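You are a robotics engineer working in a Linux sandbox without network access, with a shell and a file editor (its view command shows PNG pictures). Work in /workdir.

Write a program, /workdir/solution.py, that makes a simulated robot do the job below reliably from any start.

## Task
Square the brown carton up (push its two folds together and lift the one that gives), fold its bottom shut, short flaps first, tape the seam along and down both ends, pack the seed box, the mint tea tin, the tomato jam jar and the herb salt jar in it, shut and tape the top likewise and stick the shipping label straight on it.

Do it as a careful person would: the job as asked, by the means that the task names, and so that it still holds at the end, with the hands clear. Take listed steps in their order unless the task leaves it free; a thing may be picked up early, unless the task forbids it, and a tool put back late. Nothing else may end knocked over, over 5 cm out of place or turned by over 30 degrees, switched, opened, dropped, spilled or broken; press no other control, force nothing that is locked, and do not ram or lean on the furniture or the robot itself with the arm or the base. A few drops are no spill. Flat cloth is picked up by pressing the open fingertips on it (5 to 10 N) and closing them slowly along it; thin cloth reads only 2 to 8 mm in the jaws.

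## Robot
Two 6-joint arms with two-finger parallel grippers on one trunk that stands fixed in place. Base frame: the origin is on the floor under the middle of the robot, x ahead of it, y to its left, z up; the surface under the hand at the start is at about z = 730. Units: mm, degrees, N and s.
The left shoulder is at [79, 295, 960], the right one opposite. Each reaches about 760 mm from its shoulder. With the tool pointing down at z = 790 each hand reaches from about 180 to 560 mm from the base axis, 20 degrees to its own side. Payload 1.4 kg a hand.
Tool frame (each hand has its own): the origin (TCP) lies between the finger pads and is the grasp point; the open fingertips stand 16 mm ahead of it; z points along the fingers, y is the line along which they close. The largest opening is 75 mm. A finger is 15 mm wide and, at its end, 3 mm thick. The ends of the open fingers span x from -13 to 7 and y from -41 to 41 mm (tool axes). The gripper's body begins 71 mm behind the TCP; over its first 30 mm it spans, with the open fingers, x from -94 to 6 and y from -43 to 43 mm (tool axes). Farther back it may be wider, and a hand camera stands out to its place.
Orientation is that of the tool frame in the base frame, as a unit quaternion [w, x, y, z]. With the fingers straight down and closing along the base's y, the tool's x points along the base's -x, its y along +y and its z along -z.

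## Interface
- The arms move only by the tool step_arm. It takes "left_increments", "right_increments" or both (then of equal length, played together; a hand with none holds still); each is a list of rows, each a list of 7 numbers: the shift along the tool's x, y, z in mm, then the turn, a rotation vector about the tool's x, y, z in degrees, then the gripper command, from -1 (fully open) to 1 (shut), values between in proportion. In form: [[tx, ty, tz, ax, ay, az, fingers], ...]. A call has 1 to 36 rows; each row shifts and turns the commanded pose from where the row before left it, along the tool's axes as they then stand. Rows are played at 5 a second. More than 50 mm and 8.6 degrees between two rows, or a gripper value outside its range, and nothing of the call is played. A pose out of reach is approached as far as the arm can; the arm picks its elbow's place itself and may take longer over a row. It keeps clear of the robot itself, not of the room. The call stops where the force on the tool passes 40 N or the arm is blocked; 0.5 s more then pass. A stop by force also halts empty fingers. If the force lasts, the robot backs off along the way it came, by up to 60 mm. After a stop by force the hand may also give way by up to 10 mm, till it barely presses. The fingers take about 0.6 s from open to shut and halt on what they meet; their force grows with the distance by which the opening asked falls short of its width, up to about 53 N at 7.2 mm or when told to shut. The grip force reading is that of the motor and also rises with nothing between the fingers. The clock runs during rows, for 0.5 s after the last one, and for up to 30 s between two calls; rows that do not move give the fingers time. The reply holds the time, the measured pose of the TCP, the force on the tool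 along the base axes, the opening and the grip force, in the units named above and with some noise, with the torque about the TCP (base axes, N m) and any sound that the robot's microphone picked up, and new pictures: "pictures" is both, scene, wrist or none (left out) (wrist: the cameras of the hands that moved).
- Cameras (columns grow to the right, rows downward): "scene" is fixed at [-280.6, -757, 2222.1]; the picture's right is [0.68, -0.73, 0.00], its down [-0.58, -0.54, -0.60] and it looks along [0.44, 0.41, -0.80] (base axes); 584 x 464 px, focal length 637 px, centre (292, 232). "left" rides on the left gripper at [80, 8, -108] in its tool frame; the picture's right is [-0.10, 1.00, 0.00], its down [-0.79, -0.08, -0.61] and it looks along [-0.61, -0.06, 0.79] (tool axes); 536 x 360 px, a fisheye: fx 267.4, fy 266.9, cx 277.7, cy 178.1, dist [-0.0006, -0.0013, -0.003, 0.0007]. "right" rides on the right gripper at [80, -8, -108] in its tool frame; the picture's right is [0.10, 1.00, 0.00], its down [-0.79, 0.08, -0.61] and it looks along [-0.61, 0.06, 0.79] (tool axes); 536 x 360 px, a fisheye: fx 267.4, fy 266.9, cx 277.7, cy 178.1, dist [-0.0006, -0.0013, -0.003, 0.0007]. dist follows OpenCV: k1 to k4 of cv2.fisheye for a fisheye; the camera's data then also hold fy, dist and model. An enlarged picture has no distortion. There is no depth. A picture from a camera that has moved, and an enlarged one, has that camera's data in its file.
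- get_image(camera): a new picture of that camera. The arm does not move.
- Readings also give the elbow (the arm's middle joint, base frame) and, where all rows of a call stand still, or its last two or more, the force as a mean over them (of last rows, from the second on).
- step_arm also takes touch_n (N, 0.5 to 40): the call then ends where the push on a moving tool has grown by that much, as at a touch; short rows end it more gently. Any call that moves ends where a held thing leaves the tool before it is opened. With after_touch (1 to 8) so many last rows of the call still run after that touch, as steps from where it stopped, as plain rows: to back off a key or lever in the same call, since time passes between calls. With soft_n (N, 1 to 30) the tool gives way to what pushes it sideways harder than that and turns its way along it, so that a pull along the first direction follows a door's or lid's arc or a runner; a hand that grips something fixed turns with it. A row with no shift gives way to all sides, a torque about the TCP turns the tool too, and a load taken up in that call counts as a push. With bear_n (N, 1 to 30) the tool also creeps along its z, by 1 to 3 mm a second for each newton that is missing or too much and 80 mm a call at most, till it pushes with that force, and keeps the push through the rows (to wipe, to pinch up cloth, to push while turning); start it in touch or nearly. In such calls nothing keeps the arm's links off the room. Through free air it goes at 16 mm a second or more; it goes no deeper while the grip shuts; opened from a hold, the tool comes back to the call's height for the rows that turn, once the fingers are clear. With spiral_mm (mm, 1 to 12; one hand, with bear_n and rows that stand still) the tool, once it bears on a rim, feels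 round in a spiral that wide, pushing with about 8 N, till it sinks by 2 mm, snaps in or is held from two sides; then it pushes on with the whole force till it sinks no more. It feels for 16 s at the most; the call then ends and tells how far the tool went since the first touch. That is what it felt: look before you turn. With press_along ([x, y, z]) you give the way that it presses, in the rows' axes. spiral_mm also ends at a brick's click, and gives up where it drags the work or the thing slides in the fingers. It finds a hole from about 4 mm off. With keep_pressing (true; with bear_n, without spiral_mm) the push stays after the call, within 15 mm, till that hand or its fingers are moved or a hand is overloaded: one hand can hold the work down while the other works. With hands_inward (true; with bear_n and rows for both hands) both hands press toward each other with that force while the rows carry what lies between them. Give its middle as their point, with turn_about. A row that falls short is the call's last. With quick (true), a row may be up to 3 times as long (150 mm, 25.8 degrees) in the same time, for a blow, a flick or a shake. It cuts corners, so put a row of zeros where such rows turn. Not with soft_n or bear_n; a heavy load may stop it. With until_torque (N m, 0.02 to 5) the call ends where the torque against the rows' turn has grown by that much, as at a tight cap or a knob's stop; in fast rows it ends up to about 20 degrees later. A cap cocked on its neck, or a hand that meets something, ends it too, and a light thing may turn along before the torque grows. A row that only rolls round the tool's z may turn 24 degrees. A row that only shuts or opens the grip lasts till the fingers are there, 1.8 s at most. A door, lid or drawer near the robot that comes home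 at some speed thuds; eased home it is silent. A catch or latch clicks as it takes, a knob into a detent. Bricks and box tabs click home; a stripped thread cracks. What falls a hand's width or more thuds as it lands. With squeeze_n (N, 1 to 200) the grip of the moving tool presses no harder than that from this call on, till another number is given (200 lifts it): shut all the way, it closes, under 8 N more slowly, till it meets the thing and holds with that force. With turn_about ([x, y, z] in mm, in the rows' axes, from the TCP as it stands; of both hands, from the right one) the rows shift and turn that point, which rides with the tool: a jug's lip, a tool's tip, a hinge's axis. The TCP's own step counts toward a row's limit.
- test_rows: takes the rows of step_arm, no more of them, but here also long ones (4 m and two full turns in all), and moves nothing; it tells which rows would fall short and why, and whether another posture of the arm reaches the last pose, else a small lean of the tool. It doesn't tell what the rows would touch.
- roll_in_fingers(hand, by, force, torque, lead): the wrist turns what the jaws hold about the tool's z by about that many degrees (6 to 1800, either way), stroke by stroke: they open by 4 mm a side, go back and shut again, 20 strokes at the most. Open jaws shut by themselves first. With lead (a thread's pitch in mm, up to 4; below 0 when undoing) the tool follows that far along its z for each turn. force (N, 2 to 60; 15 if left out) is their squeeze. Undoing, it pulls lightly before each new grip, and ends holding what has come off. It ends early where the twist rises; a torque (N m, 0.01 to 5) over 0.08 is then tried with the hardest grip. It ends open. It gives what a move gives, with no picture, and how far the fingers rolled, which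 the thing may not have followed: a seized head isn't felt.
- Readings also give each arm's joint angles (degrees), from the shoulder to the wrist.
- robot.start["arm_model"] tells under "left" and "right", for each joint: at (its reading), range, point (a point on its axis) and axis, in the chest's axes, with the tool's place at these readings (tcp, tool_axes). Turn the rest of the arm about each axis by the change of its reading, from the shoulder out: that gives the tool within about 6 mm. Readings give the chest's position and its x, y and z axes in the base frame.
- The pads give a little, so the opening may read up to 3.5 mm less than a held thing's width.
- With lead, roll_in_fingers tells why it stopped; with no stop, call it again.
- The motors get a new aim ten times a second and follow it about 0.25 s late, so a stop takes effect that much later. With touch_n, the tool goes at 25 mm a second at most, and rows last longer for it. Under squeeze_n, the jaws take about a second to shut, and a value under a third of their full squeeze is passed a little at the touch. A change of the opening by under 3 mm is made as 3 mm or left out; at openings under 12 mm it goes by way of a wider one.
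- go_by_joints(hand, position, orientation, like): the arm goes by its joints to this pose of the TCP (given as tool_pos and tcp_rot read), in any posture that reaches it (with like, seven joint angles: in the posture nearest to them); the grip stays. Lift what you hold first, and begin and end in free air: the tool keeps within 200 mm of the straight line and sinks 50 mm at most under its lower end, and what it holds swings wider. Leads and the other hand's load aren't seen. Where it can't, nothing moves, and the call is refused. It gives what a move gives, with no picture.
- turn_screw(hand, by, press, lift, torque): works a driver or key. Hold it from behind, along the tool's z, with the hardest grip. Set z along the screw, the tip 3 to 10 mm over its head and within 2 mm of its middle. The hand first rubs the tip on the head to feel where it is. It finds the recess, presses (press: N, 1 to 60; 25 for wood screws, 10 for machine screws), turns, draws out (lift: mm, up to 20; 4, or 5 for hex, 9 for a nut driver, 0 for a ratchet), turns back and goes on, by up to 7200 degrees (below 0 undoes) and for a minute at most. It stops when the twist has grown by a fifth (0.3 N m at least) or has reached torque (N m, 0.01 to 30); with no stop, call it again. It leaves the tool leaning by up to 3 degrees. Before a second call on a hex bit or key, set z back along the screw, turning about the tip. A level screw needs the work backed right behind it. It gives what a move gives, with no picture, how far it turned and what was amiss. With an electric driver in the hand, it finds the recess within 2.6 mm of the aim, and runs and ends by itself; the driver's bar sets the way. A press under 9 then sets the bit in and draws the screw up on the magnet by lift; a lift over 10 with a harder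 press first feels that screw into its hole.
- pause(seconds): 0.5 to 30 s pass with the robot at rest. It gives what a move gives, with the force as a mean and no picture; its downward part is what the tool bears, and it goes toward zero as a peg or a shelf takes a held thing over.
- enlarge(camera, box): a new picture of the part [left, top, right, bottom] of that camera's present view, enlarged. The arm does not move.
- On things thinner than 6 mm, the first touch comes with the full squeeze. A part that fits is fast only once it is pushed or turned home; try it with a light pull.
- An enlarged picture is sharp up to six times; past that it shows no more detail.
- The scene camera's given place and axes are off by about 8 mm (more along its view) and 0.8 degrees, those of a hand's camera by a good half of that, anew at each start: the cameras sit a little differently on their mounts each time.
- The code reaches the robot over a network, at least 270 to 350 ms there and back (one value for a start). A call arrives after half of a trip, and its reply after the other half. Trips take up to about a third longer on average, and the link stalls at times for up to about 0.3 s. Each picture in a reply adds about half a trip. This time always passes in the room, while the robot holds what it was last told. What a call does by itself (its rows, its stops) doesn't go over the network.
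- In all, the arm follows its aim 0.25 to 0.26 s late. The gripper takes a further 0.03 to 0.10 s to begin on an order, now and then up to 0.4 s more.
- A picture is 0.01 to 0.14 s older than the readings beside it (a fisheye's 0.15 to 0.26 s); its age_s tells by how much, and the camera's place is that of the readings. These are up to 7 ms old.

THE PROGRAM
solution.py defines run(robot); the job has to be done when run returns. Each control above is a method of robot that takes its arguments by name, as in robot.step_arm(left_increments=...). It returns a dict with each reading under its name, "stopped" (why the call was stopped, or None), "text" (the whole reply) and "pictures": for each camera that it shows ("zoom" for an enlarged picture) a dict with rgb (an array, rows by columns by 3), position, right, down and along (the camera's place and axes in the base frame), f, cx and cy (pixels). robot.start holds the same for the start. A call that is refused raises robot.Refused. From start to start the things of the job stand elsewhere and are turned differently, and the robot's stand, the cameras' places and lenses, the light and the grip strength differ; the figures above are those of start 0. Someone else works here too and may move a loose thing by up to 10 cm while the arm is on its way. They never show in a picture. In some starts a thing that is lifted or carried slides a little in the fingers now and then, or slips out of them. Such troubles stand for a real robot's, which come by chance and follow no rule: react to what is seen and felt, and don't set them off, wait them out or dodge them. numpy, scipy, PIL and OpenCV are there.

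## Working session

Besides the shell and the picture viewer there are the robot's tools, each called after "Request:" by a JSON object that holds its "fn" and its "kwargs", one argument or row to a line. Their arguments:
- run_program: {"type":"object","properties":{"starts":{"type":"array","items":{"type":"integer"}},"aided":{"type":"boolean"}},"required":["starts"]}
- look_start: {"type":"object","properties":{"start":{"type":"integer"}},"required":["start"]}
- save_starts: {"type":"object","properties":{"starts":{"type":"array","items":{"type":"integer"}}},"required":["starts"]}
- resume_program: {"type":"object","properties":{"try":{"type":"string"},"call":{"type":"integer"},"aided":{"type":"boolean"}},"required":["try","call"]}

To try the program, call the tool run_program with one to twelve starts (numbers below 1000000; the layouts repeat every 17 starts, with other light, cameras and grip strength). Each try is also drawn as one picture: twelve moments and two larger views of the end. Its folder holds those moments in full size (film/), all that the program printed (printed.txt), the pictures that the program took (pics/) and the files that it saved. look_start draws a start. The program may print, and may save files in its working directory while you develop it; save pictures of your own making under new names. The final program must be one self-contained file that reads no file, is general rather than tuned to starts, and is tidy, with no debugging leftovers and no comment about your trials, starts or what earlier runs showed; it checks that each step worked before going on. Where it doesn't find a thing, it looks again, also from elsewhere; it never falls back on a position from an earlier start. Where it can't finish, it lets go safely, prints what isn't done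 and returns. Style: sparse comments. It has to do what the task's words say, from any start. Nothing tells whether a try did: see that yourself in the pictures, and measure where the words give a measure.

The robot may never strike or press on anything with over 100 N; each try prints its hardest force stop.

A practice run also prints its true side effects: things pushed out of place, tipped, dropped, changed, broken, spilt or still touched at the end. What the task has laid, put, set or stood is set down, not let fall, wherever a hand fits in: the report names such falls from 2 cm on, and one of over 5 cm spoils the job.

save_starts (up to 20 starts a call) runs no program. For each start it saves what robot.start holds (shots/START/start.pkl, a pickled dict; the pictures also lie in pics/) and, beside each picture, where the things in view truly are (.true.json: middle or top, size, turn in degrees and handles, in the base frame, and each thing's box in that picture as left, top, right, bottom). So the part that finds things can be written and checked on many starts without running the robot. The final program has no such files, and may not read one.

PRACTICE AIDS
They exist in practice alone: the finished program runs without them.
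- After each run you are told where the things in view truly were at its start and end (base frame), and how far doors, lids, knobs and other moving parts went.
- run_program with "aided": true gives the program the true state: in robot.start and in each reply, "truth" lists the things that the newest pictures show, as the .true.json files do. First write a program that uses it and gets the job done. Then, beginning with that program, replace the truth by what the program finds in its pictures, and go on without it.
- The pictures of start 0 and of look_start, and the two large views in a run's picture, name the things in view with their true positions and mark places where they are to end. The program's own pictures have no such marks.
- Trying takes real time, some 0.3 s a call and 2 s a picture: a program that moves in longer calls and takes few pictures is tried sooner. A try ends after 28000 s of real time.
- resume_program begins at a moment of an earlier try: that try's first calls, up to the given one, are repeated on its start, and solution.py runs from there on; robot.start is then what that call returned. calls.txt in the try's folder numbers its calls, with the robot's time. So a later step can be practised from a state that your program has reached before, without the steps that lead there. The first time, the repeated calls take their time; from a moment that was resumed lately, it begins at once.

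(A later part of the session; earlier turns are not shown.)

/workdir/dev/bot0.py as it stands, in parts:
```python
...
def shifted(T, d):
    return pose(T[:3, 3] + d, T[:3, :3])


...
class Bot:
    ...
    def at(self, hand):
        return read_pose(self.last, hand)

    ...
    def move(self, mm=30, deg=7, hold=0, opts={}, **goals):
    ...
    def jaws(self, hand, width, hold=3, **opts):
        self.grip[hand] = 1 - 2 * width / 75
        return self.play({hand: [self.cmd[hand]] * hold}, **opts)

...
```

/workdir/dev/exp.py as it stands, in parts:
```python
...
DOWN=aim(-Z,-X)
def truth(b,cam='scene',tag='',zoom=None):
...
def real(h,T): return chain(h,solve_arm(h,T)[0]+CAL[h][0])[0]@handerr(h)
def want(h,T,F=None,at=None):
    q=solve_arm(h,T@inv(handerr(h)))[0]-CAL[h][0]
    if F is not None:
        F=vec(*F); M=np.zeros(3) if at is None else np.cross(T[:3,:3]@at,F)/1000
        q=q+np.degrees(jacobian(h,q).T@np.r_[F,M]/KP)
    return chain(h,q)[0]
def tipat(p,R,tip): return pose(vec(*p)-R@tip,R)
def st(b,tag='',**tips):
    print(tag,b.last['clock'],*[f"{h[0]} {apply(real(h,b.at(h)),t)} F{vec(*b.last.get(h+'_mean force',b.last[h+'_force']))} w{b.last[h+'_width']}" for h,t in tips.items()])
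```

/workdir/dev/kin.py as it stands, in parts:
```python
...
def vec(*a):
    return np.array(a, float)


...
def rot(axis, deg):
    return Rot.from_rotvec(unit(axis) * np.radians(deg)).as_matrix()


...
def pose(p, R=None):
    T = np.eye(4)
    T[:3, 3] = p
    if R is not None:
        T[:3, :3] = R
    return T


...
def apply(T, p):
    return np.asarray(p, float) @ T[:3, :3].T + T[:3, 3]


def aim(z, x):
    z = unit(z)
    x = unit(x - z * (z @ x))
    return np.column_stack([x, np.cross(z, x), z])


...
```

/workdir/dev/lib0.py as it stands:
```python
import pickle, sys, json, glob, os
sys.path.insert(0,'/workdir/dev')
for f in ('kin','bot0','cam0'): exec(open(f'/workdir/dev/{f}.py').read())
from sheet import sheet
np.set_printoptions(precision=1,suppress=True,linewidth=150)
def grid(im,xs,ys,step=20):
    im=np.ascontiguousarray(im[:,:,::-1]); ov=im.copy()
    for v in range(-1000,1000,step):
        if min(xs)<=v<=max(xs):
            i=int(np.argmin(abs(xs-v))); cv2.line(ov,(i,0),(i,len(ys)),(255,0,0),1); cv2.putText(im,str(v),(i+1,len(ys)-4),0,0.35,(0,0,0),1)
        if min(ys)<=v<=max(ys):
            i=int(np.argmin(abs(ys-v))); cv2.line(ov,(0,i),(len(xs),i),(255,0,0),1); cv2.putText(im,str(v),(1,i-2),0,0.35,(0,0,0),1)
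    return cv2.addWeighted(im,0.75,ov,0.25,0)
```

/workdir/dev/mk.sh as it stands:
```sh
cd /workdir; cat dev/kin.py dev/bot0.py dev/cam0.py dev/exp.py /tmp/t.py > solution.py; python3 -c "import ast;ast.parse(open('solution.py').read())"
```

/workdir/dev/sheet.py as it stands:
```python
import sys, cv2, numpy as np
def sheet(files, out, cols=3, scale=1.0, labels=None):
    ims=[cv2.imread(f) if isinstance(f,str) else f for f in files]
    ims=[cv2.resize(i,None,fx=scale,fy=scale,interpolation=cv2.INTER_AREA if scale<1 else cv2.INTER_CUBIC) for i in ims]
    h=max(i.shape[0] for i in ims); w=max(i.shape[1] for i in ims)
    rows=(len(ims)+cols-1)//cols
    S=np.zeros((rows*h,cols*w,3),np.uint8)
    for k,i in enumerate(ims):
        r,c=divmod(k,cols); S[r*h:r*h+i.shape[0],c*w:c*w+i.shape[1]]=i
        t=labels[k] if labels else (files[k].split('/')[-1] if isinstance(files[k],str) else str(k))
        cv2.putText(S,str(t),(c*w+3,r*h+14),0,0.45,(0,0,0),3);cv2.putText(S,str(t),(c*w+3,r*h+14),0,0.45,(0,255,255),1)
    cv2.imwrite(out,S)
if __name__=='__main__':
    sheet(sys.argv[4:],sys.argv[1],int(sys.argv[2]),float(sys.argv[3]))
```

```bash
cd /workdir; tail -5 runs/013_start4/calls.txt; cat >> dev/exp.py <<'E'
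def cframe(b):
    c=b.T['c']; return pose((*c['centre'][:2],730),rot(Z,c['yaw']+90))
E
cat > /tmp/t.py <<'E'
FROM='013_start4'
def main(b):
    b.move(left=shifted(b.cmd['left'],vec(0,0,20)),right=shifted(b.cmd['right'],vec(0,-15,120)),hold=2)
    truth(b); C=pose((384,-157,730),rot(Z,6))
    RL=lambda t: C[:3,:3]@rot(X,-t)@rot(Y,-20)@DOWN
    RR=lambda t: C[:3,:3]@rot(X,t)@DOWN
    tl,tr=vec(5,-3,16),vec(0,-15,16)
    L=lambda y,z,t,F=None: want('left',tipat(apply(C,(0,y,z)),RL(t),tl),F,tl)
    R=lambda y,z,t,F=None: want('right',tipat(apply(C,(0,y,z)),RR(t),tr),F,tr)
    S=lambda tag='': st(b,tag,left=tl,right=tr)
    b.grip['left']=1; b.jaws('right',30)
    b.move(left=L(122,100,10),right=R(-290,100,18))
    b.move(left=L(122,8,10),right=R(-290,14,18),hold=2)
    b.move(left=L(122,-2,10,(0,0,-10)),right=R(-270,16,18),hold=3,mm=5);S()
    def arc(th,F,t,dn=0):
        c,s=np.cos(np.radians(th)),np.sin(np.radians(th))
        return R(-112-156*c,-1+156*s,t,(0,F+dn*c,-dn*s))
    for th,F,t in ((12,6,18),(20,6,20),(32,5,24),(45,4,28),(60,3,34)):
        b.move(right=arc(th,F,t),mm=8,deg=3,hold=3);S(th);truth(b)
    b.move(right=arc(65,1,36,5),mm=8,deg=3,hold=3)
    b.move(left=[L(135,40,10),L(200,200,10)]);truth(b)
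    for th in (75,90):
        b.move(right=arc(th,1,45,5),mm=8,deg=3,hold=3);S(th);truth(b)
    for th in (105,120,135):
        b.move(right=arc(th,1,45,5),mm=8,deg=3,hold=3);S(th);truth(b)
    b.move(right=[arc(th,0,45,0) for th in (120,105,90)],mm=8,deg=3,hold=3);S(th);truth(b)
    b.move(right=shifted(b.cmd['right'],vec(0,-25,25)),mm=5,hold=3);truth(b)
    b.move(right=shifted(b.cmd['right'],vec(0,-90,30)),mm=10,hold=3);truth(b)
    b.robot.pause(seconds=5);truth(b)
E
sh dev/mk.sh
```

```text
45 64.6 s get_image
46 68.0 s step_arm
47 68.3 s get_image
48 74.3 s pause
49 74.6 s get_image
```

Request:
{"fn": "resume_program", "kwargs": {
  "try": "runs/013_start4",
  "call": 46,
  "aided": true
}}

```text
start 4: the program ran to its end; ended at 129 s after 37 calls; force stops 1, the hardest at 47 N; side effects: none; picture: runs/014_start4/film.png
truly, at the start (base frame, mm): brown carton middle [410.0, -137.0, 732.0], turned -90.0 degrees; seed box middle [415.0, 60.0, 745.0], turned -82.0 degrees; brown carton inside top [365.0, -137.0, 813.0], turned -90.0 degrees; mint tea tin middle [280.0, 249.0, 762.0], turned 134.0 degrees; tomato jam jar middle [281.0, 71.0, 761.0], turned -89.0 degrees; herb salt jar middle [371.0, 170.0, 759.0], turned 123.0 degrees; shipping label middle [545.0, 128.0, 805.0], turned -90.0 degrees; brown carton left bottom flap middle [323.0, -102.0, 738.0], turned to 0.0 degrees (shut 90.0, open 0.0); brown carton front bottom flap middle [319.0, -137.0, 732.0], turned to 0.0 degrees (shut 90.0, open 0.0); brown carton left wall middle [410.0, -102.0, 738.0], turned to 2.0 degrees (shut 90.0, open 0.0); brown carton back bottom flap middle [319.0, -297.0, 741.0], turned to 0.0 degrees (shut 90.0, open 0.0); brown carton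 left top flap middle [497.0, -102.0, 738.0], turned to 0.0 degrees (shut 90.0, open 0.0); brown carton back wall middle [410.0, -297.0, 741.0], turned to 178.0 degrees (shut 90.0, open 0.0); brown carton front top flap middle [501.0, -137.0, 732.0], turned to 0.0 degrees (shut 90.0, open 0.0); brown carton right bottom flap middle [323.0, -332.0, 735.0], turned to -0.0 degrees (shut 90.0, open 0.0); brown carton right wall middle [410.0, -332.0, 735.0], turned to 2.0 degrees (shut 90.0, open 0.0)
truly, at the end (base frame, mm): brown carton middle [378.0, -96.0, 732.0], turned -84.0 degrees; seed box middle [415.0, 65.0, 745.0], turned -84.0 degrees; brown carton inside top [334.0, -101.0, 813.0], turned -84.0 degrees; mint tea tin middle [280.0, 249.0, 762.0], turned 134.0 degrees; tomato jam jar middle [281.0, 71.0, 761.0], turned -89.0 degrees; herb salt jar middle [371.0, 170.0, 759.0], turned 123.0 degrees; shipping label middle [545.0, 128.0, 805.0], turned -90.0 degrees; brown carton back wall middle [395.0, -254.0, 750.0], turned to 175.0 degrees (shut 90.0, open 0.0); brown carton right wall middle [399.0, -290.0, 739.0], turned to 5.0 degrees (shut 90.0, open 0.0); brown carton back bottom flap middle [305.0, -264.0, 750.0], turned to 0.0 degrees (shut 90.0, open 0.0); brown carton back top flap middle [486.0, -244.0, 749.0], turned to 0.6 degrees (shut 90.0, open 0.0); brown carton right bottom flap middle [312.0, -299.0, 739.0], turned to 0.0 degrees (shut 90.0, open 0.0); brown carton right top flap middle [486.0, -280.0, 739.0], turned to -0.2 degrees (shut 90.0, open 0.0); brown carton left wall middle [374.0, -60.0, 743.0], turned to 5.0 degrees (shut 90.0, open 0.0); brown carton left bottom flap middle [287.0, -70.0, 743.0], turned to 0.1 degrees (shut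 90.0, open 0.0); brown carton left top flap middle [461.0, -51.0, 743.0], turned to 0.1 degrees (shut 90.0, open 0.0)
truly, parts that move: brown carton left bottom flap turns from 90 (shut) to 0 (open) degrees: 0 at the start, 0 to 0.1 on the way, 0.1 at the end; brown carton front bottom flap turns from 90 (shut) to 0 (open) degrees: 0 at the start, 0 to 0.1 on the way, 0 at the end; brown carton left wall turns from 90 (shut) to 0 (open) degrees: 2 at the start, 2 to 56.7 on the way, 5 at the end; brown carton back bottom flap turns from 90 (shut) to 0 (open) degrees: 0 at the start, 0 to 0 on the way, 0 at the end; brown carton left top flap turns from 90 (shut) to 0 (open) degrees: 0 at the start, 0 to 0.2 on the way, 0.1 at the end; brown carton back wall turns from 90 (shut) to 0 (open) degrees: 178 at the start, 123.3 to 178 on the way, 175 at the end; brown carton front top flap turns from 90 (shut) to 0 (open) degrees: 0 at the start, 0 to 0.1 on the way, 0 at the end; brown carton right bottom flap turns from 90 (shut) to 0 (open) degrees: -0 at the start, -0 to 0.1 on the way, 0 at the end

  c:[386.0, -156.0, 736.0],y-83.0,t2 rw=3 lw=3 bw=177 lt=0 rb=0 lb=0 red_tape_gun:[444.0, -550.0, 759.0],y5.0,t0 bt=1 bb=0
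20 84.0 l [377.8 -52.1 734.6] F[-5.3  7.  26.3] w0.0 r [ 417.1 -421.8  771.3] F[ 0.9 -7.2 -1.4] w30.7
  c:[386.0, -155.0, 742.0],y-83.0,t5 rw=3 lw=3 bw=177 lt=0 rb=0 lb=0 bt=1 red_tape_gun:[444.0, -550.0, 759.0],y5.0,t0 bb=0
32 86.7 l [378.4 -51.3 734.8] F[-5.1  7.5 27. ] w0.0 r [ 418.3 -417.1  797.2] F[ 1.9 -9.2 -0.7] w30.7
  c:[387.0, -154.0, 749.0],y-83.0,t9 lw=3 rw=3 bw=177 lt=0 lb=0 rb=0 bt=1 ft=0 bb=0
45 89.6 l [379.  -50.  734.9] F[-5.7  7.8 27.5] w0.0 r [ 419.3 -409.5  823. ] F[  2.9 -12.9   0.7] w31.0
  c:[388.0, -151.0, 757.0],y-83.0,t13 lw=3 rw=3 bw=177 lt=0 lb=0 rb=0 ft=0 bt=1 fb=0
60 92.5 l [379.2 -48.5 735.3] F[-5.8  8.4 28.3] w0.0 r [ 423.3 -400.6  839.3] F[  3.2 -19.5   3.4] w31.3
  c:[389.0, -148.0, 762.0],y-82.0,t15 lw=3 rw=3 lt=0 bw=177 lb=0 rb=0 ft=0 fb=0 bb=0
  c:[378.0, -96.0, 732.0],y-84.0,t0 rw=5 bw=175 rt=-0 rb=0 bt=1 bb=0 lw=5 lb=0 lt=0
75 99.5 l [367.6  28.6 928.7] F[-0.2 -0.1 -1. ] w0.0 r [ 401.5 -310.3  873.1] F[-2.2  0.8  0.4] w29.9
  c:[378.0, -96.0, 732.0],y-84.0,t0 bw=175 rw=5 rt=-0 bt=1 rb=0 bb=0 lw=5 lb=0 lt=0
90 102.3 l [367.7  28.5 928.9] F[-0.2 -0.1 -1. ] w0.0 r [ 394.8 -272.7  876.6] F[ 2.2 -1.  -0.8] w29.9
  c:[378.0, -96.0, 732.0],y-84.0,t0 bw=175 rw=5 bb=0 bt=1 rb=0 rt=-0 lw=5 lb=0 lt=0 fb=0
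105 105.2 l [367.8  28.5 929.1] F[ 0.2 -0.3 -0.9] w0.0 r [ 390.  -235.5  871.3] F[ 3.2 -1.1 -0.5] w29.9
  c:[378.0, -96.0, 732.0],y-84.0,t0 bw=175 rw=5 bb=0 bt=1 rb=0 rt=-0 lw=5 fb=0 ft=0 lb=0
120 108.2 l [367.8  28.3 929.3] F[-0.2 -0.4 -0.4] w0.0 r [ 386.5 -199.1  856. ] F[ 2.3 -0.9 -0.7] w29.9
  c:[378.0, -96.0, 732.0],y-84.0,t0 bw=175 bb=0 rw=5 bt=1 rb=0 rt=-0 lw=5 fb=0 ft=0
135 111.1 l [367.8  28.3 929.4] F[ 0.3 -0.4 -0.6] w0.0 r [ 384.2 -167.8  835. ] F[ 0.2 -0.3  1.1] w29.9
  c:[378.0, -96.0, 732.0],y-84.0,t0 bw=175 lw=5 bb=0 bt=1 rw=5 fb=0 ft=0 lb=0 lt=0
135 116.7 l [367.8  28.2 929.6] F[ 0.6 -0.3 -0. ] w0.0 r [ 396.2 -265.9  886.9] F[-3.   1.4  0. ] w29.9
  c:[378.0, -96.0, 732.0],y-84.0,t0 bw=175 rw=5 bt=1 bb=0 rt=-0 rb=0 lw=5 lb=0 lt=0 ft=0
  c:[378.0, -96.0, 732.0],y-84.0,t0 bw=175 rw=5 bb=0 bt=1 rb=0 rt=-0 lw=5 lb=0 lt=0 fb=0
IK! right (array([-26.2,  49.3,  51.3, 107.5,  53.3, -46. ]), np.float64(-19.453167308840918))
  c:[378.0, -96.0, 732.0],y-84.0,t0 bw=175 rw=5 bb=0 bt=1 rb=0 rt=-0 lw=5 lb=0 lt=0 fb=0
  c:[378.0, -96.0, 732.0],y-84.0,t0 bw=175 rw=5 bb=0 bt=1 rb=0 rt=-0 lw=5 lb=0 lt=0 fb=0
```

```bash
cd /workdir
cat > /tmp/t.py <<'E'
def main(b):
    C=pose((410,-137,730))
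    RL=lambda t: C[:3,:3]@rot(X,-t)@rot(Y,-10)@DOWN
    RR=lambda t: C[:3,:3]@rot(X,t)@rot(Y,-10)@DOWN
    tl,tr=vec(7,-3,16),vec(7,3,16)
    L=lambda y,z,t,F=None: want('left',tipat(apply(C,(0,y,z)),RL(t),tl),F,tl)
    R=lambda y,z,t,F=None: want('right',tipat(apply(C,(0,y,z)),RR(t),tr),F,tr)
    S=lambda tag='': st(b,tag,left=tl,right=tr)
    b.grip['left']=b.grip['right']=1
    b.move(left=L(123,100,25),right=R(-283,100,-5))
    b.move(left=L(123,10,25),right=R(-283,8,-5),hold=2)
    b.move(left=L(123,0,25),right=R(-283,3,-5),hold=3,mm=5);S()
    b.move(left=L(123,0,25,(0,0,-12)),hold=3,mm=5);S()
    b.move(right=R(-255,3,-5),hold=3,mm=5);S();truth(b)
    b.move(right=R(-266,3,-5,(0,12,0)),left=L(123,0,25,(0,-8,-12)),hold=3,mm=5);S()
    b.move(right=R(-266,28,-5,(0,12,1)),hold=3,mm=5);S();truth(b)
    for F in range(16,38,4):
        b.move(right=R(-266,28,-5,(0,F,0.08*F)),left=L(123,0,25,(0,-0.7*F,-12)),mm=5,hold=3);S(F);truth(b)
        if b.T['c_left_wall']['now']>6: break
    else: return
    def arc(th,F,t,dn=0):
        c,s=np.cos(np.radians(th)),np.sin(np.radians(th))
        return R(-108-160*c,-3+160*s,t,(0,F+dn*c,-dn*s))
    for th,F,t in ((18,14,20),(30,8,15),(45,5,10),(60,4,5)):
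        b.move(right=arc(th,F,-5),left=L(123,0,t,(0,-0.7*F,-10)),mm=8,deg=3,hold=3);S(th);truth(b)
E
sh dev/mk.sh
```

```text
(no output)
```

Request:
{"fn": "run_program", "kwargs": {
  "starts": [4],
  "aided": true
}}

```text
start 4: the program ran to its end; ended at 33 s after 21 calls; force stops 0; side effects: parcel is still touched; parcel back is still touched; picture: runs/015_start4/film.png
truly, at the start (base frame, mm): brown carton middle [410.0, -137.0, 732.0], turned -90.0 degrees; seed box middle [415.0, 60.0, 745.0], turned -82.0 degrees; brown carton inside top [365.0, -137.0, 813.0], turned -90.0 degrees; mint tea tin middle [280.0, 249.0, 762.0], turned 134.0 degrees; tomato jam jar middle [281.0, 71.0, 761.0], turned -89.0 degrees; herb salt jar middle [371.0, 170.0, 759.0], turned 123.0 degrees; shipping label middle [545.0, 128.0, 805.0], turned -90.0 degrees; brown carton left bottom flap middle [323.0, -102.0, 738.0], turned to 0.0 degrees (shut 90.0, open 0.0); brown carton front bottom flap middle [319.0, -137.0, 732.0], turned to 0.0 degrees (shut 90.0, open 0.0); brown carton left wall middle [410.0, -102.0, 738.0], turned to 2.0 degrees (shut 90.0, open 0.0); brown carton back bottom flap middle [319.0, -297.0, 741.0], turned to 0.0 degrees (shut 90.0, open 0.0); brown carton left top flap middle [497.0, -102.0, 738.0], turned to 0.0 degrees (shut 90.0, open 0.0); brown carton back wall middle [410.0, -297.0, 741.0], turned to 178.0 degrees (shut 90.0, open 0.0); brown carton front top flap middle [501.0, -137.0, 732.0], turned to 0.0 degrees (shut 90.0, open 0.0); brown carton right bottom flap middle [323.0, -332.0, 735.0], turned to -0.0 degrees (shut 90.0, open 0.0); brown carton right wall middle [410.0, -332.0, 735.0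], turned to 2.0 degrees (shut 90.0, open 0.0)
truly, at the end (base frame, mm): brown carton middle [413.0, -123.0, 740.0], turned -88.0 degrees; seed box middle [415.0, 60.0, 745.0], turned -82.0 degrees; brown carton inside top [367.0, -119.0, 821.0], turned -88.0 degrees; mint tea tin middle [280.0, 249.0, 762.0], turned 134.0 degrees; tomato jam jar middle [281.0, 71.0, 761.0], turned -89.0 degrees; herb salt jar middle [371.0, 170.0, 759.0], turned 123.0 degrees; shipping label middle [545.0, 128.0, 805.0], turned -90.0 degrees; brown carton right wall middle [419.0, -317.0, 755.0], turned to 2.0 degrees (shut 90.0, open 0.0); brown carton left wall middle [412.0, -87.0, 745.0], turned to 2.0 degrees (shut 90.0, open 0.0); brown carton back wall middle [418.0, -281.0, 760.0], turned to 178.0 degrees (shut 90.0, open 0.0); brown carton right top flap middle [506.0, -314.0, 757.0], turned to -0.0 degrees (shut 90.0, open 0.0); brown carton left top flap middle [500.0, -85.0, 746.0], turned to 0.0 degrees (shut 90.0, open 0.0); brown carton left bottom flap middle [325.0, -90.0, 743.0], turned to 0.0 degrees (shut 90.0, open 0.0); brown carton right bottom flap middle [332.0, -319.0, 754.0], turned to -0.0 degrees (shut 90.0, open 0.0); brown carton back top flap middle [509.0, -279.0, 761.0], turned to 0.0 degrees (shut 90.0, open 0.0); brown carton back bottom flap middle [327.0, -284.0, 758.0], turned to 0.0 degrees (shut 90.0, open 0.0)
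truly, parts that move: brown carton left bottom flap turns from 90 (shut) to 0 (open) degrees: 0 at the start, 0 to 0 on the way, 0 at the end; brown carton front bottom flap turns from 90 (shut) to 0 (open) degrees: 0 at the start, 0 to 0 on the way, 0 at the end; brown carton left wall turns from 90 (shut) to 0 (open) degrees: 2 at the start, 2 to 2 on the way, 2 at the end; brown carton back bottom flap turns from 90 (shut) to 0 (open) degrees: 0 at the start, 0 to 0 on the way, 0 at the end; brown carton left top flap turns from 90 (shut) to 0 (open) degrees: 0 at the start, 0 to 0 on the way, 0 at the end; brown carton back wall turns from 90 (shut) to 0 (open) degrees: 178 at the start, 178 to 178 on the way, 178 at the end; brown carton front top flap turns from 90 (shut) to 0 (open) degrees: 0 at the start, 0 to 0 on the way, 0 at the end; brown carton right bottom flap turns from 90 (shut) to 0 (open) degrees: -0 at the start, -0 to -0 on the way, -0 at the end
 7.0 l [410.4 -12.3 730.7] F[-0.6  0.6  1.3] w0.0 r [ 410.  -421.   734.9] F[-0.3  0.2  1. ] w0.0
 9.4 l [409.  -10.7 727.7] F[ 0.3  1.2 13.7] w0.0 r [ 409.8 -421.   734.8] F[-0.3 -0.   1.1] w0.0
 12.1 l [408.9 -10.7 727.7] F[ 0.3  1.1 12.7] w0.0 r [ 409.5 -397.7  731.8] F[ 2.6 -2.8 -2. ] w0.0
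  c:[410.0, -123.0, 733.0],y-90.0,t0 rw=2 lw=2 bw=178 rt=-0 lt=0 rb=-0 lb=0 bt=0 bb=0
 15.0 l [407.7 -13.2 729. ] F[ 0.3  6.7 11.8] w0.0 r [ 409.9 -394.7  732.2] F[-0.5 -7.  -0.3] w0.0
 17.6 l [407.7 -13.2 729. ] F[ 0.5  6.4 11.9] w0.0 r [ 411.1 -393.4  755.6] F[ 0.7 -7.1 -1.7] w0.0
  c:[411.0, -123.0, 740.0],y-90.0,t3 rw=2 lw=2 bw=178 rt=-0 lt=0 lb=0 rb=-0 bt=0 bb=0
16 20.1 l [407.5 -14.5 729.3] F[-1.1 11.1 11.6] w0.0 r [ 411.  -391.8  756.4] F[  2.2 -11.1  -0.5] w0.0
  c:[411.0, -123.0, 740.0],y-89.0,t3 rw=2 lw=2 bw=178 rt=-0 lt=0 lb=0 rb=-0 bt=0 bb=0
20 22.6 l [407.5 -15.3 729.7] F[-1.6 13.3 10.6] w0.0 r [ 413.1 -390.5  757.1] F[  0.2 -14.5   0.3] w0.0
  c:[412.0, -123.0, 740.0],y-89.0,t3 rw=2 lw=2 bw=178 rt=-0 lt=0 lb=0 rb=-0 bt=0 bb=0
24 25.1 l [407.3 -15.8 729.9] F[-1.5 15.5 10.6] w0.0 r [ 413.8 -389.2  756.9] F[  0.5 -17.8   0.4] w0.0
  c:[412.0, -123.0, 740.0],y-89.0,t3 rw=2 lw=2 bw=178 rt=-0 lt=0 lb=0 rb=-0 bt=0 bb=0
28 27.6 l [406.8 -16.7 730.2] F[ 0.5 18.1 10.9] w0.0 r [ 415.4 -388.1  756.6] F[  2.3 -21.5   0.5] w0.0
  c:[412.0, -123.0, 740.0],y-89.0,t3 rw=2 lw=2 bw=178 rt=-0 lt=0 lb=0 rb=-0 bt=0 bb=0
32 30.0 l [406.8 -17.6 730.7] F[-0.5 20.8 10.5] w0.0 r [ 417.  -386.3  757.1] F[  1.2 -24.7   0.9] w0.0
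  c:[413.0, -123.0, 740.0],y-89.0,t4 rw=2 lw=2 bw=178 rt=-0 lt=0 lb=0 rb=-0 bt=0 bb=0
36 32.5 l [406.5 -18.4 731. ] F[-1.6 23.   9.5] w0.0 r [ 418.8 -385.2  756.8] F[  1.3 -27.3   1.8] w0.0
  c:[413.0, -123.0, 740.0],y-88.0,t4 rw=2 lw=2 bw=178 rt=-0 lt=0 lb=0 rb=-0 bt=0 bb=0
```

```bash
cd /workdir
cat > /tmp/t.py <<'E'
def main(b):
    C=pose((410,-137,730))
    RL=lambda t: C[:3,:3]@rot(X,-t)@rot(Y,-10)@DOWN
    RR=lambda t: C[:3,:3]@rot(X,t)@aim(-Z,Y)
    tl,tr=vec(7,37.5,16),vec(7,0,16)
    L=lambda y,z,t,F=None: want('left',tipat(apply(C,(0,y,z)),RL(t),tl),F,tl)
    R=lambda y,z,t,F=None: want('right',tipat(apply(C,(0,y,z)),RR(t),tr),F,tr)
    S=lambda tag='': st(b,tag,left=tl,right=tr)
    b.grip['right']=-0.5
    b.move(left=L(121,100,22),right=R(-283,100,-10))
    b.move(left=L(121,10,22),right=R(-283,8,-10),hold=2)
    b.move(left=L(121,0,22),right=R(-283,3,-10),hold=3,mm=5);S()
    b.move(left=L(121,0,22,(0,0,-12)),hold=3,mm=5);S()
    b.move(right=R(-258,3,-10),hold=3,mm=5);S();truth(b)
    b.move(right=R(-268,3,-10,(0,12,0)),left=L(121,0,22,(0,-8,-12)),hold=3,mm=5);S()
    b.move(right=R(-268,28,-10,(0,12,1)),hold=3,mm=5);S();truth(b)
    for F in range(16,42,4):
        b.move(right=R(-268,28,-10,(0,F,0.08*F)),left=L(121,0,22,(0,-0.7*F,-12)),mm=5,hold=3);S(F);truth(b)
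        if b.T['c_left_wall']['now']>6: break
    else: return
    def arc(th,F,t,dn=0):
        c,s=np.cos(np.radians(th)),np.sin(np.radians(th))
        return R(-108-160*c,-5+160*s,t,(0,F+dn*c,-dn*s))
    for th,F,t in ((16,14,0),(20,8,25)):
        b.move(right=arc(th,F,t),left=L(121,0,27,(0,-0.7*F,-10)),mm=8,deg=3,hold=3);S(th);truth(b)
    b.move(right=arc(20,0,25),left=L(121,0,27),mm=8,deg=3,hold=3);S(th);truth(b)
    b.move(left=L(150,70,27),hold=2,mm=10);truth(b)
    b.jaws('left',0); tl=vec(7,-3,16)
    b.move(left=[L(135,50,15),L(135,5,15),L(121,3,15)],mm=10,hold=2);S();truth(b)
    for th,F,t,u in ((30,5,25,15),(45,4,25,15),(60,3,20,20),(75,3,10,30),(90,3,0,35)):
        b.move(right=arc(th,F,t),left=L(121,0,u,(0,0,-5)),mm=8,deg=3,hold=3);S(th);truth(b)
    b.move(right=shifted(b.cmd['right'],vec(0,-30,0)),mm=4,hold=3);truth(b)
    b.move(right=shifted(b.cmd['right'],vec(0,-30,0)),mm=4,hold=3);truth(b)
E
sh dev/mk.sh
```

```text
(no output)
```

Request:
{"fn": "run_program", "kwargs": {
  "starts": [4],
  "aided": true
}}

```text
start 4: the program ran to its end; ended at 74 s after 46 calls; force stops 0; side effects: none; picture: runs/016_start4/film.png
truly, at the start (base frame, mm): brown carton middle [410.0, -137.0, 732.0], turned -90.0 degrees; seed box middle [415.0, 60.0, 745.0], turned -82.0 degrees; brown carton inside top [365.0, -137.0, 813.0], turned -90.0 degrees; mint tea tin middle [280.0, 249.0, 762.0], turned 134.0 degrees; tomato jam jar middle [281.0, 71.0, 761.0], turned -89.0 degrees; herb salt jar middle [371.0, 170.0, 759.0], turned 123.0 degrees; shipping label middle [545.0, 128.0, 805.0], turned -90.0 degrees; brown carton left bottom flap middle [323.0, -102.0, 738.0], turned to 0.0 degrees (shut 90.0, open 0.0);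 brown carton front bottom flap middle [319.0, -137.0, 732.0], turned to 0.0 degrees (shut 90.0, open 0.0); brown carton left wall middle [410.0, -102.0, 738.0], turned to 2.0 degrees (shut 90.0, open 0.0); brown carton back bottom flap middle [319.0, -297.0, 741.0], turned to 0.0 degrees (shut 90.0, open 0.0); brown carton left top flap middle [497.0, -102.0, 738.0], turned to 0.0 degrees (shut 90.0, open 0.0); brown carton back wall middle [410.0, -297.0, 741.0], turned to 178.0 degrees (shut 90.0, open 0.0); brown carton front top flap middle [501.0, -137.0, 732.0], turned to 0.0 degrees (shut 90.0, open 0.0); brown carton right bottom flap middle [323.0, -332.0, 735.0], turned to -0.0 degrees (shut 90.0, open 0.0); brown carton right wall middle [410.0, -332.0, 735.0], turned to 2.0 degrees (shut 90.0, open 0.0)
truly, at the end (base frame, mm): brown carton middle [406.0, -126.0, 732.0], turned -90.0 degrees; seed box middle [357.0, 66.0, 745.0], turned -82.0 degrees; brown carton inside top [361.0, -126.0, 813.0], turned -90.0 degrees; mint tea tin middle [280.0, 249.0, 762.0], turned 134.0 degrees; tomato jam jar middle [281.0, 71.0, 761.0], turned -89.0 degrees; herb salt jar middle [371.0, 170.0, 759.0], turned 123.0 degrees; shipping label middle [545.0, 128.0, 805.0], turned -90.0 degrees; brown carton left wall middle [406.0, -91.0, 738.0], turned to 2.0 degrees (shut 90.0, open 0.0); brown carton left top flap middle [493.0, -91.0, 738.0], turned to 0.1 degrees (shut 90.0, open 0.0); brown carton left bottom flap middle [318.0, -91.0, 738.0], turned to -0.1 degrees (shut 90.0, open 0.0); brown carton front top flap middle [497.0, -126.0, 732.0], turned to 0.2 degrees (shut 90.0, open 0.0); brown carton front bottom flap middle [314.0, -126.0, 732.0], turned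 to 0.4 degrees (shut 90.0, open 0.0); brown carton back wall middle [406.0, -286.0, 741.0], turned to 178.0 degrees (shut 90.0, open 0.0); brown carton right wall middle [405.0, -321.0, 735.0], turned to 2.0 degrees (shut 90.0, open 0.0); brown carton back top flap middle [497.0, -286.0, 741.0], turned to 0.2 degrees (shut 90.0, open 0.0); brown carton right top flap middle [493.0, -321.0, 734.0], turned to -0.1 degrees (shut 90.0, open 0.0)
truly, parts that move: brown carton left bottom flap turns from 90 (shut) to 0 (open) degrees: 0 at the start, -0.1 to 0 on the way, -0.1 at the end; brown carton front bottom flap turns from 90 (shut) to 0 (open) degrees: 0 at the start, 0 to 0.6 on the way, 0.4 at the end; brown carton left wall turns from 90 (shut) to 0 (open) degrees: 2 at the start, 2 to 14.1 on the way, 2 at the end; brown carton back bottom flap turns from 90 (shut) to 0 (open) degrees: 0 at the start, 0 to 0.2 on the way, 0.2 at the end; brown carton left top flap turns from 90 (shut) to 0 (open) degrees: 0 at the start, 0 to 0.1 on the way, 0.1 at the end; brown carton back wall turns from 90 (shut) to 0 (open) degrees: 178 at the start, 165.9 to 178 on the way, 178 at the end; brown carton front top flap turns from 90 (shut) to 0 (open) degrees: 0 at the start, 0 to 0.2 on the way, 0.2 at the end; brown carton right bottom flap turns from 90 (shut) to 0 (open) degrees: -0 at the start, -0 to 0.1 on the way, 0 at the end
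20.1 730.8] F[ 0.8 19.2  9.7] w75.1 r [ 411.7 -388.1  758.5] F[ -1.2 -23.7   1.7] w56.0
  c:[408.0, -125.0, 740.0],y-89.0,t4 lw=2 lt=0 lb=-0 bw=178 rb=-0 ft=-0 fb=0 bb=0 red_tape_gun:[444.0, -550.0, 759.0],y5.0,t0
36 32.7 l [405.8 -20.5 731.2] F[ 2.7 20.9  9.5] w75.1 r [ 410.9 -385.6  758.3] F[  1.8 -27.2   2.2] w56.0
  c:[408.0, -125.0, 732.0],y-89.0,t1 lw=11 lt=0 lb=-0 bw=169 rb=0 ft=-0 fb=1 bb=0 bt=0
16 36.2 l [407.1 -15.3 729.7] F[ 2.1  6.8 10.8] w75.1 r [ 412.8 -389.2  770.4] F[-2.2 -7.2  0.9] w56.0
  c:[407.0, -125.0, 733.0],y-89.0,t0 lw=14 lt=0 lb=-0 bw=166 rt=-0 ft=0 rb=0 fb=1 bt=0
20 39.5 l [407.4 -14.2 728.9] F[-1.8  6.9 10.4] w75.1 r [ 413.2 -392.5  781.3] F[-1.8 -2.7  0.7] w56.0
  c:[406.0, -125.0, 742.0],y-90.0,t5 lw=6 lt=0 lb=-0 ft=0 bw=174 fb=1 rb=0 red_tape_gun:[444.0, -550.0, 759.0],y5.0,t0 bt=0
20 42.0 l [409.2 -14.2 730.3] F[-2.7  2.1  0.6] w75.1 r [ 412.4 -395.8  780.5] F[-2.   1.  -0.3] w56.0
  c:[405.0, -126.0, 743.0],y-90.0,t6 lw=5 lt=0 lb=-0 ft=0 bw=175 fb=1 rb=0 red_tape_gun:[444.0, -550.0, 759.0],y5.0,t0 bt=0
  c:[405.0, -126.0, 743.0],y-90.0,t6 lw=5 bw=175 rb=0 lt=0 lb=-0 red_tape_gun:[444.0, -550.0, 759.0],y5.0,t0 bt=0 bb=0 ft=0
 51.2 l [410.3 -15.4 734.2] F[-2.8  2.2  1.1] w0.0 r [ 412.7 -396.1  780.4] F[-0.9  0.6 -0.5] w56.0
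  c:[406.0, -126.0, 743.0],y-90.0,t6 lw=5 lt=0 lb=-0 bw=175 rb=0 red_tape_gun:[444.0, -550.0, 759.0],y5.0,t0 ft=0 bt=0 fb=1
30 54.2 l [410.6 -12.6 729. ] F[ 1.8 -0.1  7.3] w0.0 r [ 407.7 -374.2  808. ] F[ 2.  -1.7 -1. ] w56.0
  c:[406.0, -126.0, 732.0],y-90.0,t0 lw=2 rw=2 lt=0 lb=-0 bw=178 rb=0 ft=0 bt=0 fb=0
45 57.1 l [410.5 -12.7 729. ] F[ 1.8 -0.5  6.4] w0.0 r [ 408.4 -351.2  840.7] F[ 2.5 -1.8 -0.8] w56.0
  c:[406.0, -126.0, 732.0],y-90.0,t0 lw=2 lt=0 rw=2 lb=-0 bw=178 ft=0 rb=0 fb=0 bt=0
60 60.2 l [410.  -12.7 729.1] F[1.6 1.  8.7] w0.0 r [ 409.4 -316.8  867.2] F[ 2.5 -1.6 -0.2] w56.0
  c:[406.0, -126.0, 732.0],y-90.0,t0 lw=2 lt=0 lb=-0 rw=2 bw=178 ft=0 fb=0 rt=-0 bt=0
75 63.2 l [410.3 -12.1 728.8] F[0.8 3.  9.4] w0.0 r [ 410.1 -277.5  882.1] F[ 2.4 -0.6 -0.2] w56.0
  c:[406.0, -126.0, 732.0],y-90.0,t0 lw=2 lt=0 lb=-0 ft=0 bw=178 fb=0 rw=2 bt=0 bb=0
90 66.3 l [410.1 -11.8 728.3] F[-0.5  4.1  9.3] w0.0 r [ 410.6 -236.1  886.4] F[ 0.4 -0.  -1.3] w56.0
  c:[406.0, -126.0, 732.0],y-90.0,t0 lw=2 lt=0 lb=-0 ft=0 fb=0 bw=178 rw=2 bt=0 bb=0
  c:[406.0, -126.0, 732.0],y-90.0,t0 lw=2 lt=0 lb=-0 ft=0 fb=0 bw=178 rw=2 bt=0 bb=0
  c:[406.0, -126.0, 732.0],y-90.0,t0 lw=2 lt=0 lb=-0 ft=0 fb=0 bw=178 rw=2 bt=0 rt=-0
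```

```bash
cd /workdir; cat > /tmp/a.py <<'E'
exec(open('dev/lib0.py').read())
for run in ('012','015','016','013'):
    st,L=pickle.load(open(f'runs/{run}_start4/log.pkl','rb')); print(run); s=''
    for n,c,r in L:
        if n=='step_arm': last=r
        if 'truth' in r and r['truth']:
            T={t['name']:t for t in r['truth']}
            w=[T[k]['now'] for k in ('brown carton left wall','brown carton right wall') if k in T]
            s+=f" [{last['clock']:.0f}s {last.get('left_mean force',last['left_force'])[1]:.0f}/{-last.get('right_mean force',last['right_force'])[1]:.0f}N {w[:1]}]"
    print(s)
E
python3 /tmp/a.py; python3 dev/sheet.py dev/v/a.png 3 0.8 runs/016_start4/film/0[345678]*
```

```text
012
 [2s -0/0N [2.0]] [5s 2/-1N [2.0]] [7s 0/-0N [2.0]] [9s 0/0N [2.0]] [12s 8/0N [2.0]] [12s 8/0N [2.0]] [15s 7/0N [2.0]] [15s 7/0N [2.0]] [18s 10/6N [2.0]] [18s 10/6N [2.0]] [21s 11/8N [2.0]] [21s 11/8N [2.0]] [23s 9/11N [2.0]] [23s 9/11N [2.0]] [25s 18/12N [2.0]] [25s 18/12N [2.0]] [28s 19/15N [2.0]] [28s 19/15N [2.0]] [30s 15/16N [2.0]] [30s 15/16N [2.0]] [32s 22/18N [8.4]] [32s 22/18N [8.4]] [34s 21/21N [8.5]] [34s 21/21N [8.5]] [37s 23/22N [8.8]] [37s 23/22N [8.8]] [39s 28/25N [8.8]] [39s 28/25N [8.8]]
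015
 [3s 2/-2N [2.0]] [5s 0/0N [2.0]] [7s 1/-0N [2.0]] [9s 1/0N [2.0]] [12s 1/3N [2.0]] [12s 1/3N [2.0]] [15s 7/7N [2.0]] [18s 6/7N [2.0]] [18s 6/7N [2.0]] [20s 11/11N [2.0]] [20s 11/11N [2.0]] [23s 13/15N [2.0]] [23s 13/15N [2.0]] [25s 16/18N [2.0]] [25s 16/18N [2.0]] [28s 18/21N [2.0]] [28s 18/21N [2.0]] [30s 21/25N [2.0]] [30s 21/25N [2.0]] [32s 23/27N [2.0]] [32s 23/27N [2.0]]
016
 [3s 3/-2N [2.0]] [6s 0/0N [2.0]] [7s 0/0N [2.0]] [10s 2/-0N [2.0]] [12s 2/3N [2.0]] [12s 2/3N [2.0]] [15s 9/6N [2.0]] [18s 8/7N [2.0]] [18s 8/7N [2.0]] [20s 11/11N [2.0]] [20s 11/11N [2.0]] [23s 14/14N [2.0]] [23s 14/14N [2.0]] [25s 14/18N [2.0]] [25s 14/18N [2.0]] [28s 15/20N [2.0]] [28s 15/20N [2.0]] [30s 19/24N [2.0]] [30s 19/24N [2.0]] [33s 21/27N [11.1]] [33s 21/27N [11.1]] [36s 7/7N [14.1]] [36s 7/7N [14.1]] [40s 7/3N [6.5]] [40s 7/3N [6.5]] [42s 2/-1N [4.8]] [42s 2/-1N [4.8]] [45s -2/-1N [4.7]] [45s -2/-1N [4.7]] [48s -1/-1N [4.7]] [51s 2/-1N [4.7]] [51s 2/-1N [4.7]] [54s -0/2N [2.0]] [54s -0/2N [2.0]] [57s -1/2N [2.0]] [57s -1/2N [2.0]] [60s 1/2N [2.0]] [60s 1/2N [2.0]] [63s 3/1N [2.0]] [63s 3/1N [2.0]] [66s 4/0N [2.0]] [66s 4/0N [2.0]] [70s 4/-0N [2.0]] [70s 4/-0N [2.0]] [73s 4/-1N [2.0]] [73s 4/-1N [2.0]]
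013
 [42s 16/13N [12.2]] [42s 16/13N [12.2]] [44s 11/10N [17.3]] [44s 11/10N [17.4]] [47s 8/7N [24.6]] [47s 8/7N [24.6]] [50s 8/5N [33.3]] [50s 8/5N [33.3]] [53s 11/5N [45.4]] [53s 11/5N [45.4]] [56s 12/11N [55.3]] [56s 12/11N [55.3]] [59s 25/18N [56.7]] [59s 25/18N [56.7]] [61s 1/2N [52.1]] [61s 1/2N [52.8]] [64s -2/0N [10.0]] [64s -2/0N [10.0]] [68s -2/0N [10.0]] [68s -2/0N [10.0]] [68s -2/0N [10.0]] [68s -2/0N [10.0]]
```

View /workdir/dev/v/a.png

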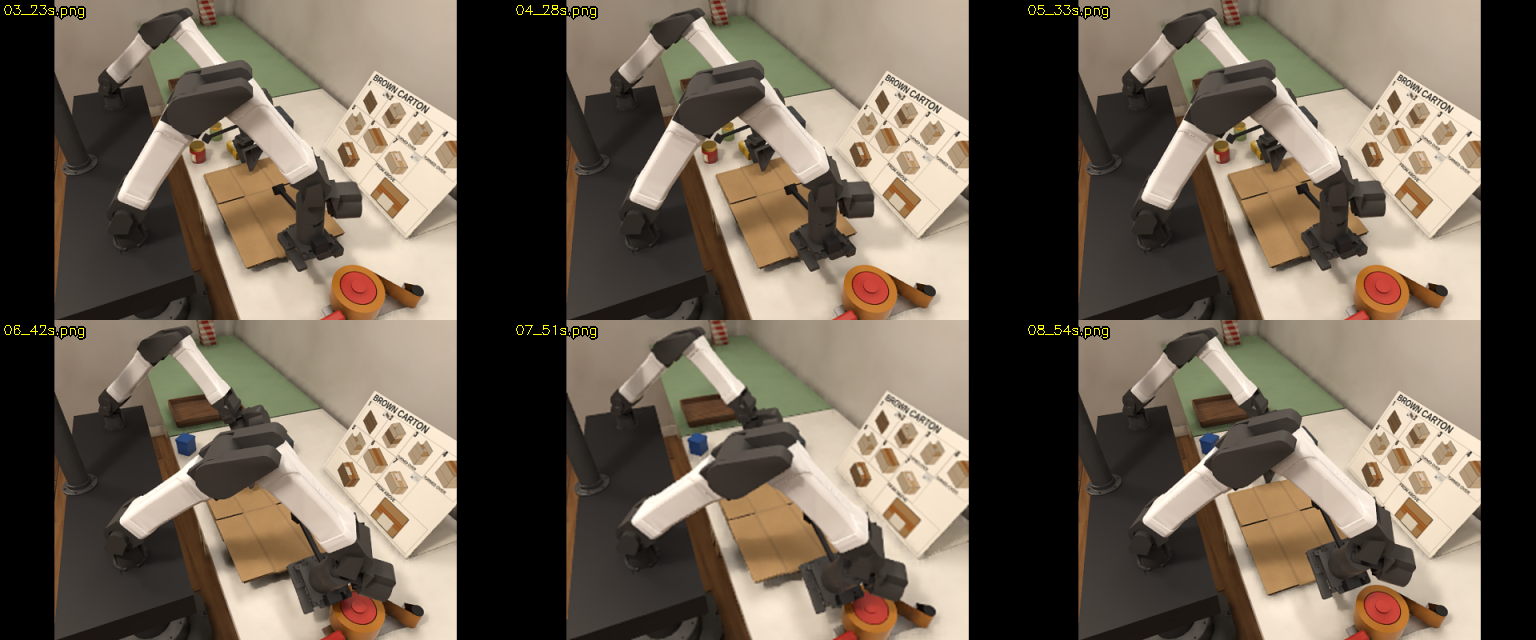

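```bash
cd /workdir; cat > /tmp/t.py <<'E'
def main(b):
    C=pose((410,-137,730))
    RL=lambda t: C[:3,:3]@rot(X,-t)@rot(Y,-10)@DOWN
    RR=lambda t: C[:3,:3]@rot(X,t)@rot(Y,-10)@DOWN
    tl,tr=vec(4,-3,16),vec(4,3,16)
    L=lambda y,z,t,F=None: want('left',tipat(apply(C,(0,y,z)),RL(t),tl),F,tl)
    R=lambda y,z,t,F=None: want('right',tipat(apply(C,(0,y,z)),RR(t),tr),F,tr)
    S=lambda tag='': print(tag,*[f"{h[0]} {apply(real(h,b.at(h)),t)[1:]-C[1:3,3]} {vec(*b.last.get(h+'_mean force',b.last[h+'_force']))[1:]}" for h,t in (('left',tl),('right',tr))],end='')
    def TR(): 
        r=b.robot.get_image(camera='scene'); T={t['name']:t for t in r['truth']}; b.w=[T[k]['now'] for k in ('brown carton left wall','brown carton right wall') if k in T][0]; c=T['brown carton']; print(' w',b.w,c['centre'],c['yaw'],c['tilt'])
    b.grip['left']=b.grip['right']=1
    b.move(left=L(123,100,15),right=R(-281,100,8))
    b.move(left=L(123,8,15),right=R(-281,8,8),hold=2)
    b.move(left=L(123,2,15),right=R(-281,0,8),hold=3,mm=5)
    b.move(right=R(-281,0,8,(0,0,-12)),hold=3,mm=5)
    b.move(left=L(100,2,15),hold=3,mm=5);S();TR()
    b.move(left=L(106,2,15,(0,-10,0)),right=R(-281,0,8,(0,7,-12)),hold=3,mm=5);S();TR()
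    b.move(left=[L(106,20,18,(0,-10,0.5)),L(104,45,33,(0,-10,0))],hold=3,mm=5,deg=3);S();TR()
    for F in range(20,46,3):
        b.move(left=L(104,45,33,(0,-F,-0.11*F)),right=R(-281,0,8,(0,0.7*F,-12)),mm=5,hold=3);S(F);TR()
        if b.w>6: break
    else: return
    yh=-121
    for a,c,F,u,t in ((12,0,14,33,8),(10,10,12,30,12),(5,22,10,22,20),(0,32,8,15,25),(0,45,6,15,25),(0,60,4,18,25),(0,75,3,25,25),(0,90,3,32,25)):
        A,B=np.radians(a),np.radians(c)
        b.move(left=L(yh+230*np.cos(A),230*np.sin(A)-1,u,(0,-F,0)),right=R(yh-160*np.cos(B)-3*np.sin(B),160*np.sin(B)-3-8*np.sin(B),t,(0,F,0)),mm=8,deg=3,hold=3);S((a,c));TR()
    b.move(right=shifted(b.cmd['right'],vec(0,-30,0)),mm=4,hold=3);S();TR()
    b.move(right=shifted(b.cmd['right'],vec(0,-30,0)),mm=4,hold=3);S();TR()
E
sh dev/mk.sh
```

```text
(no output)
```

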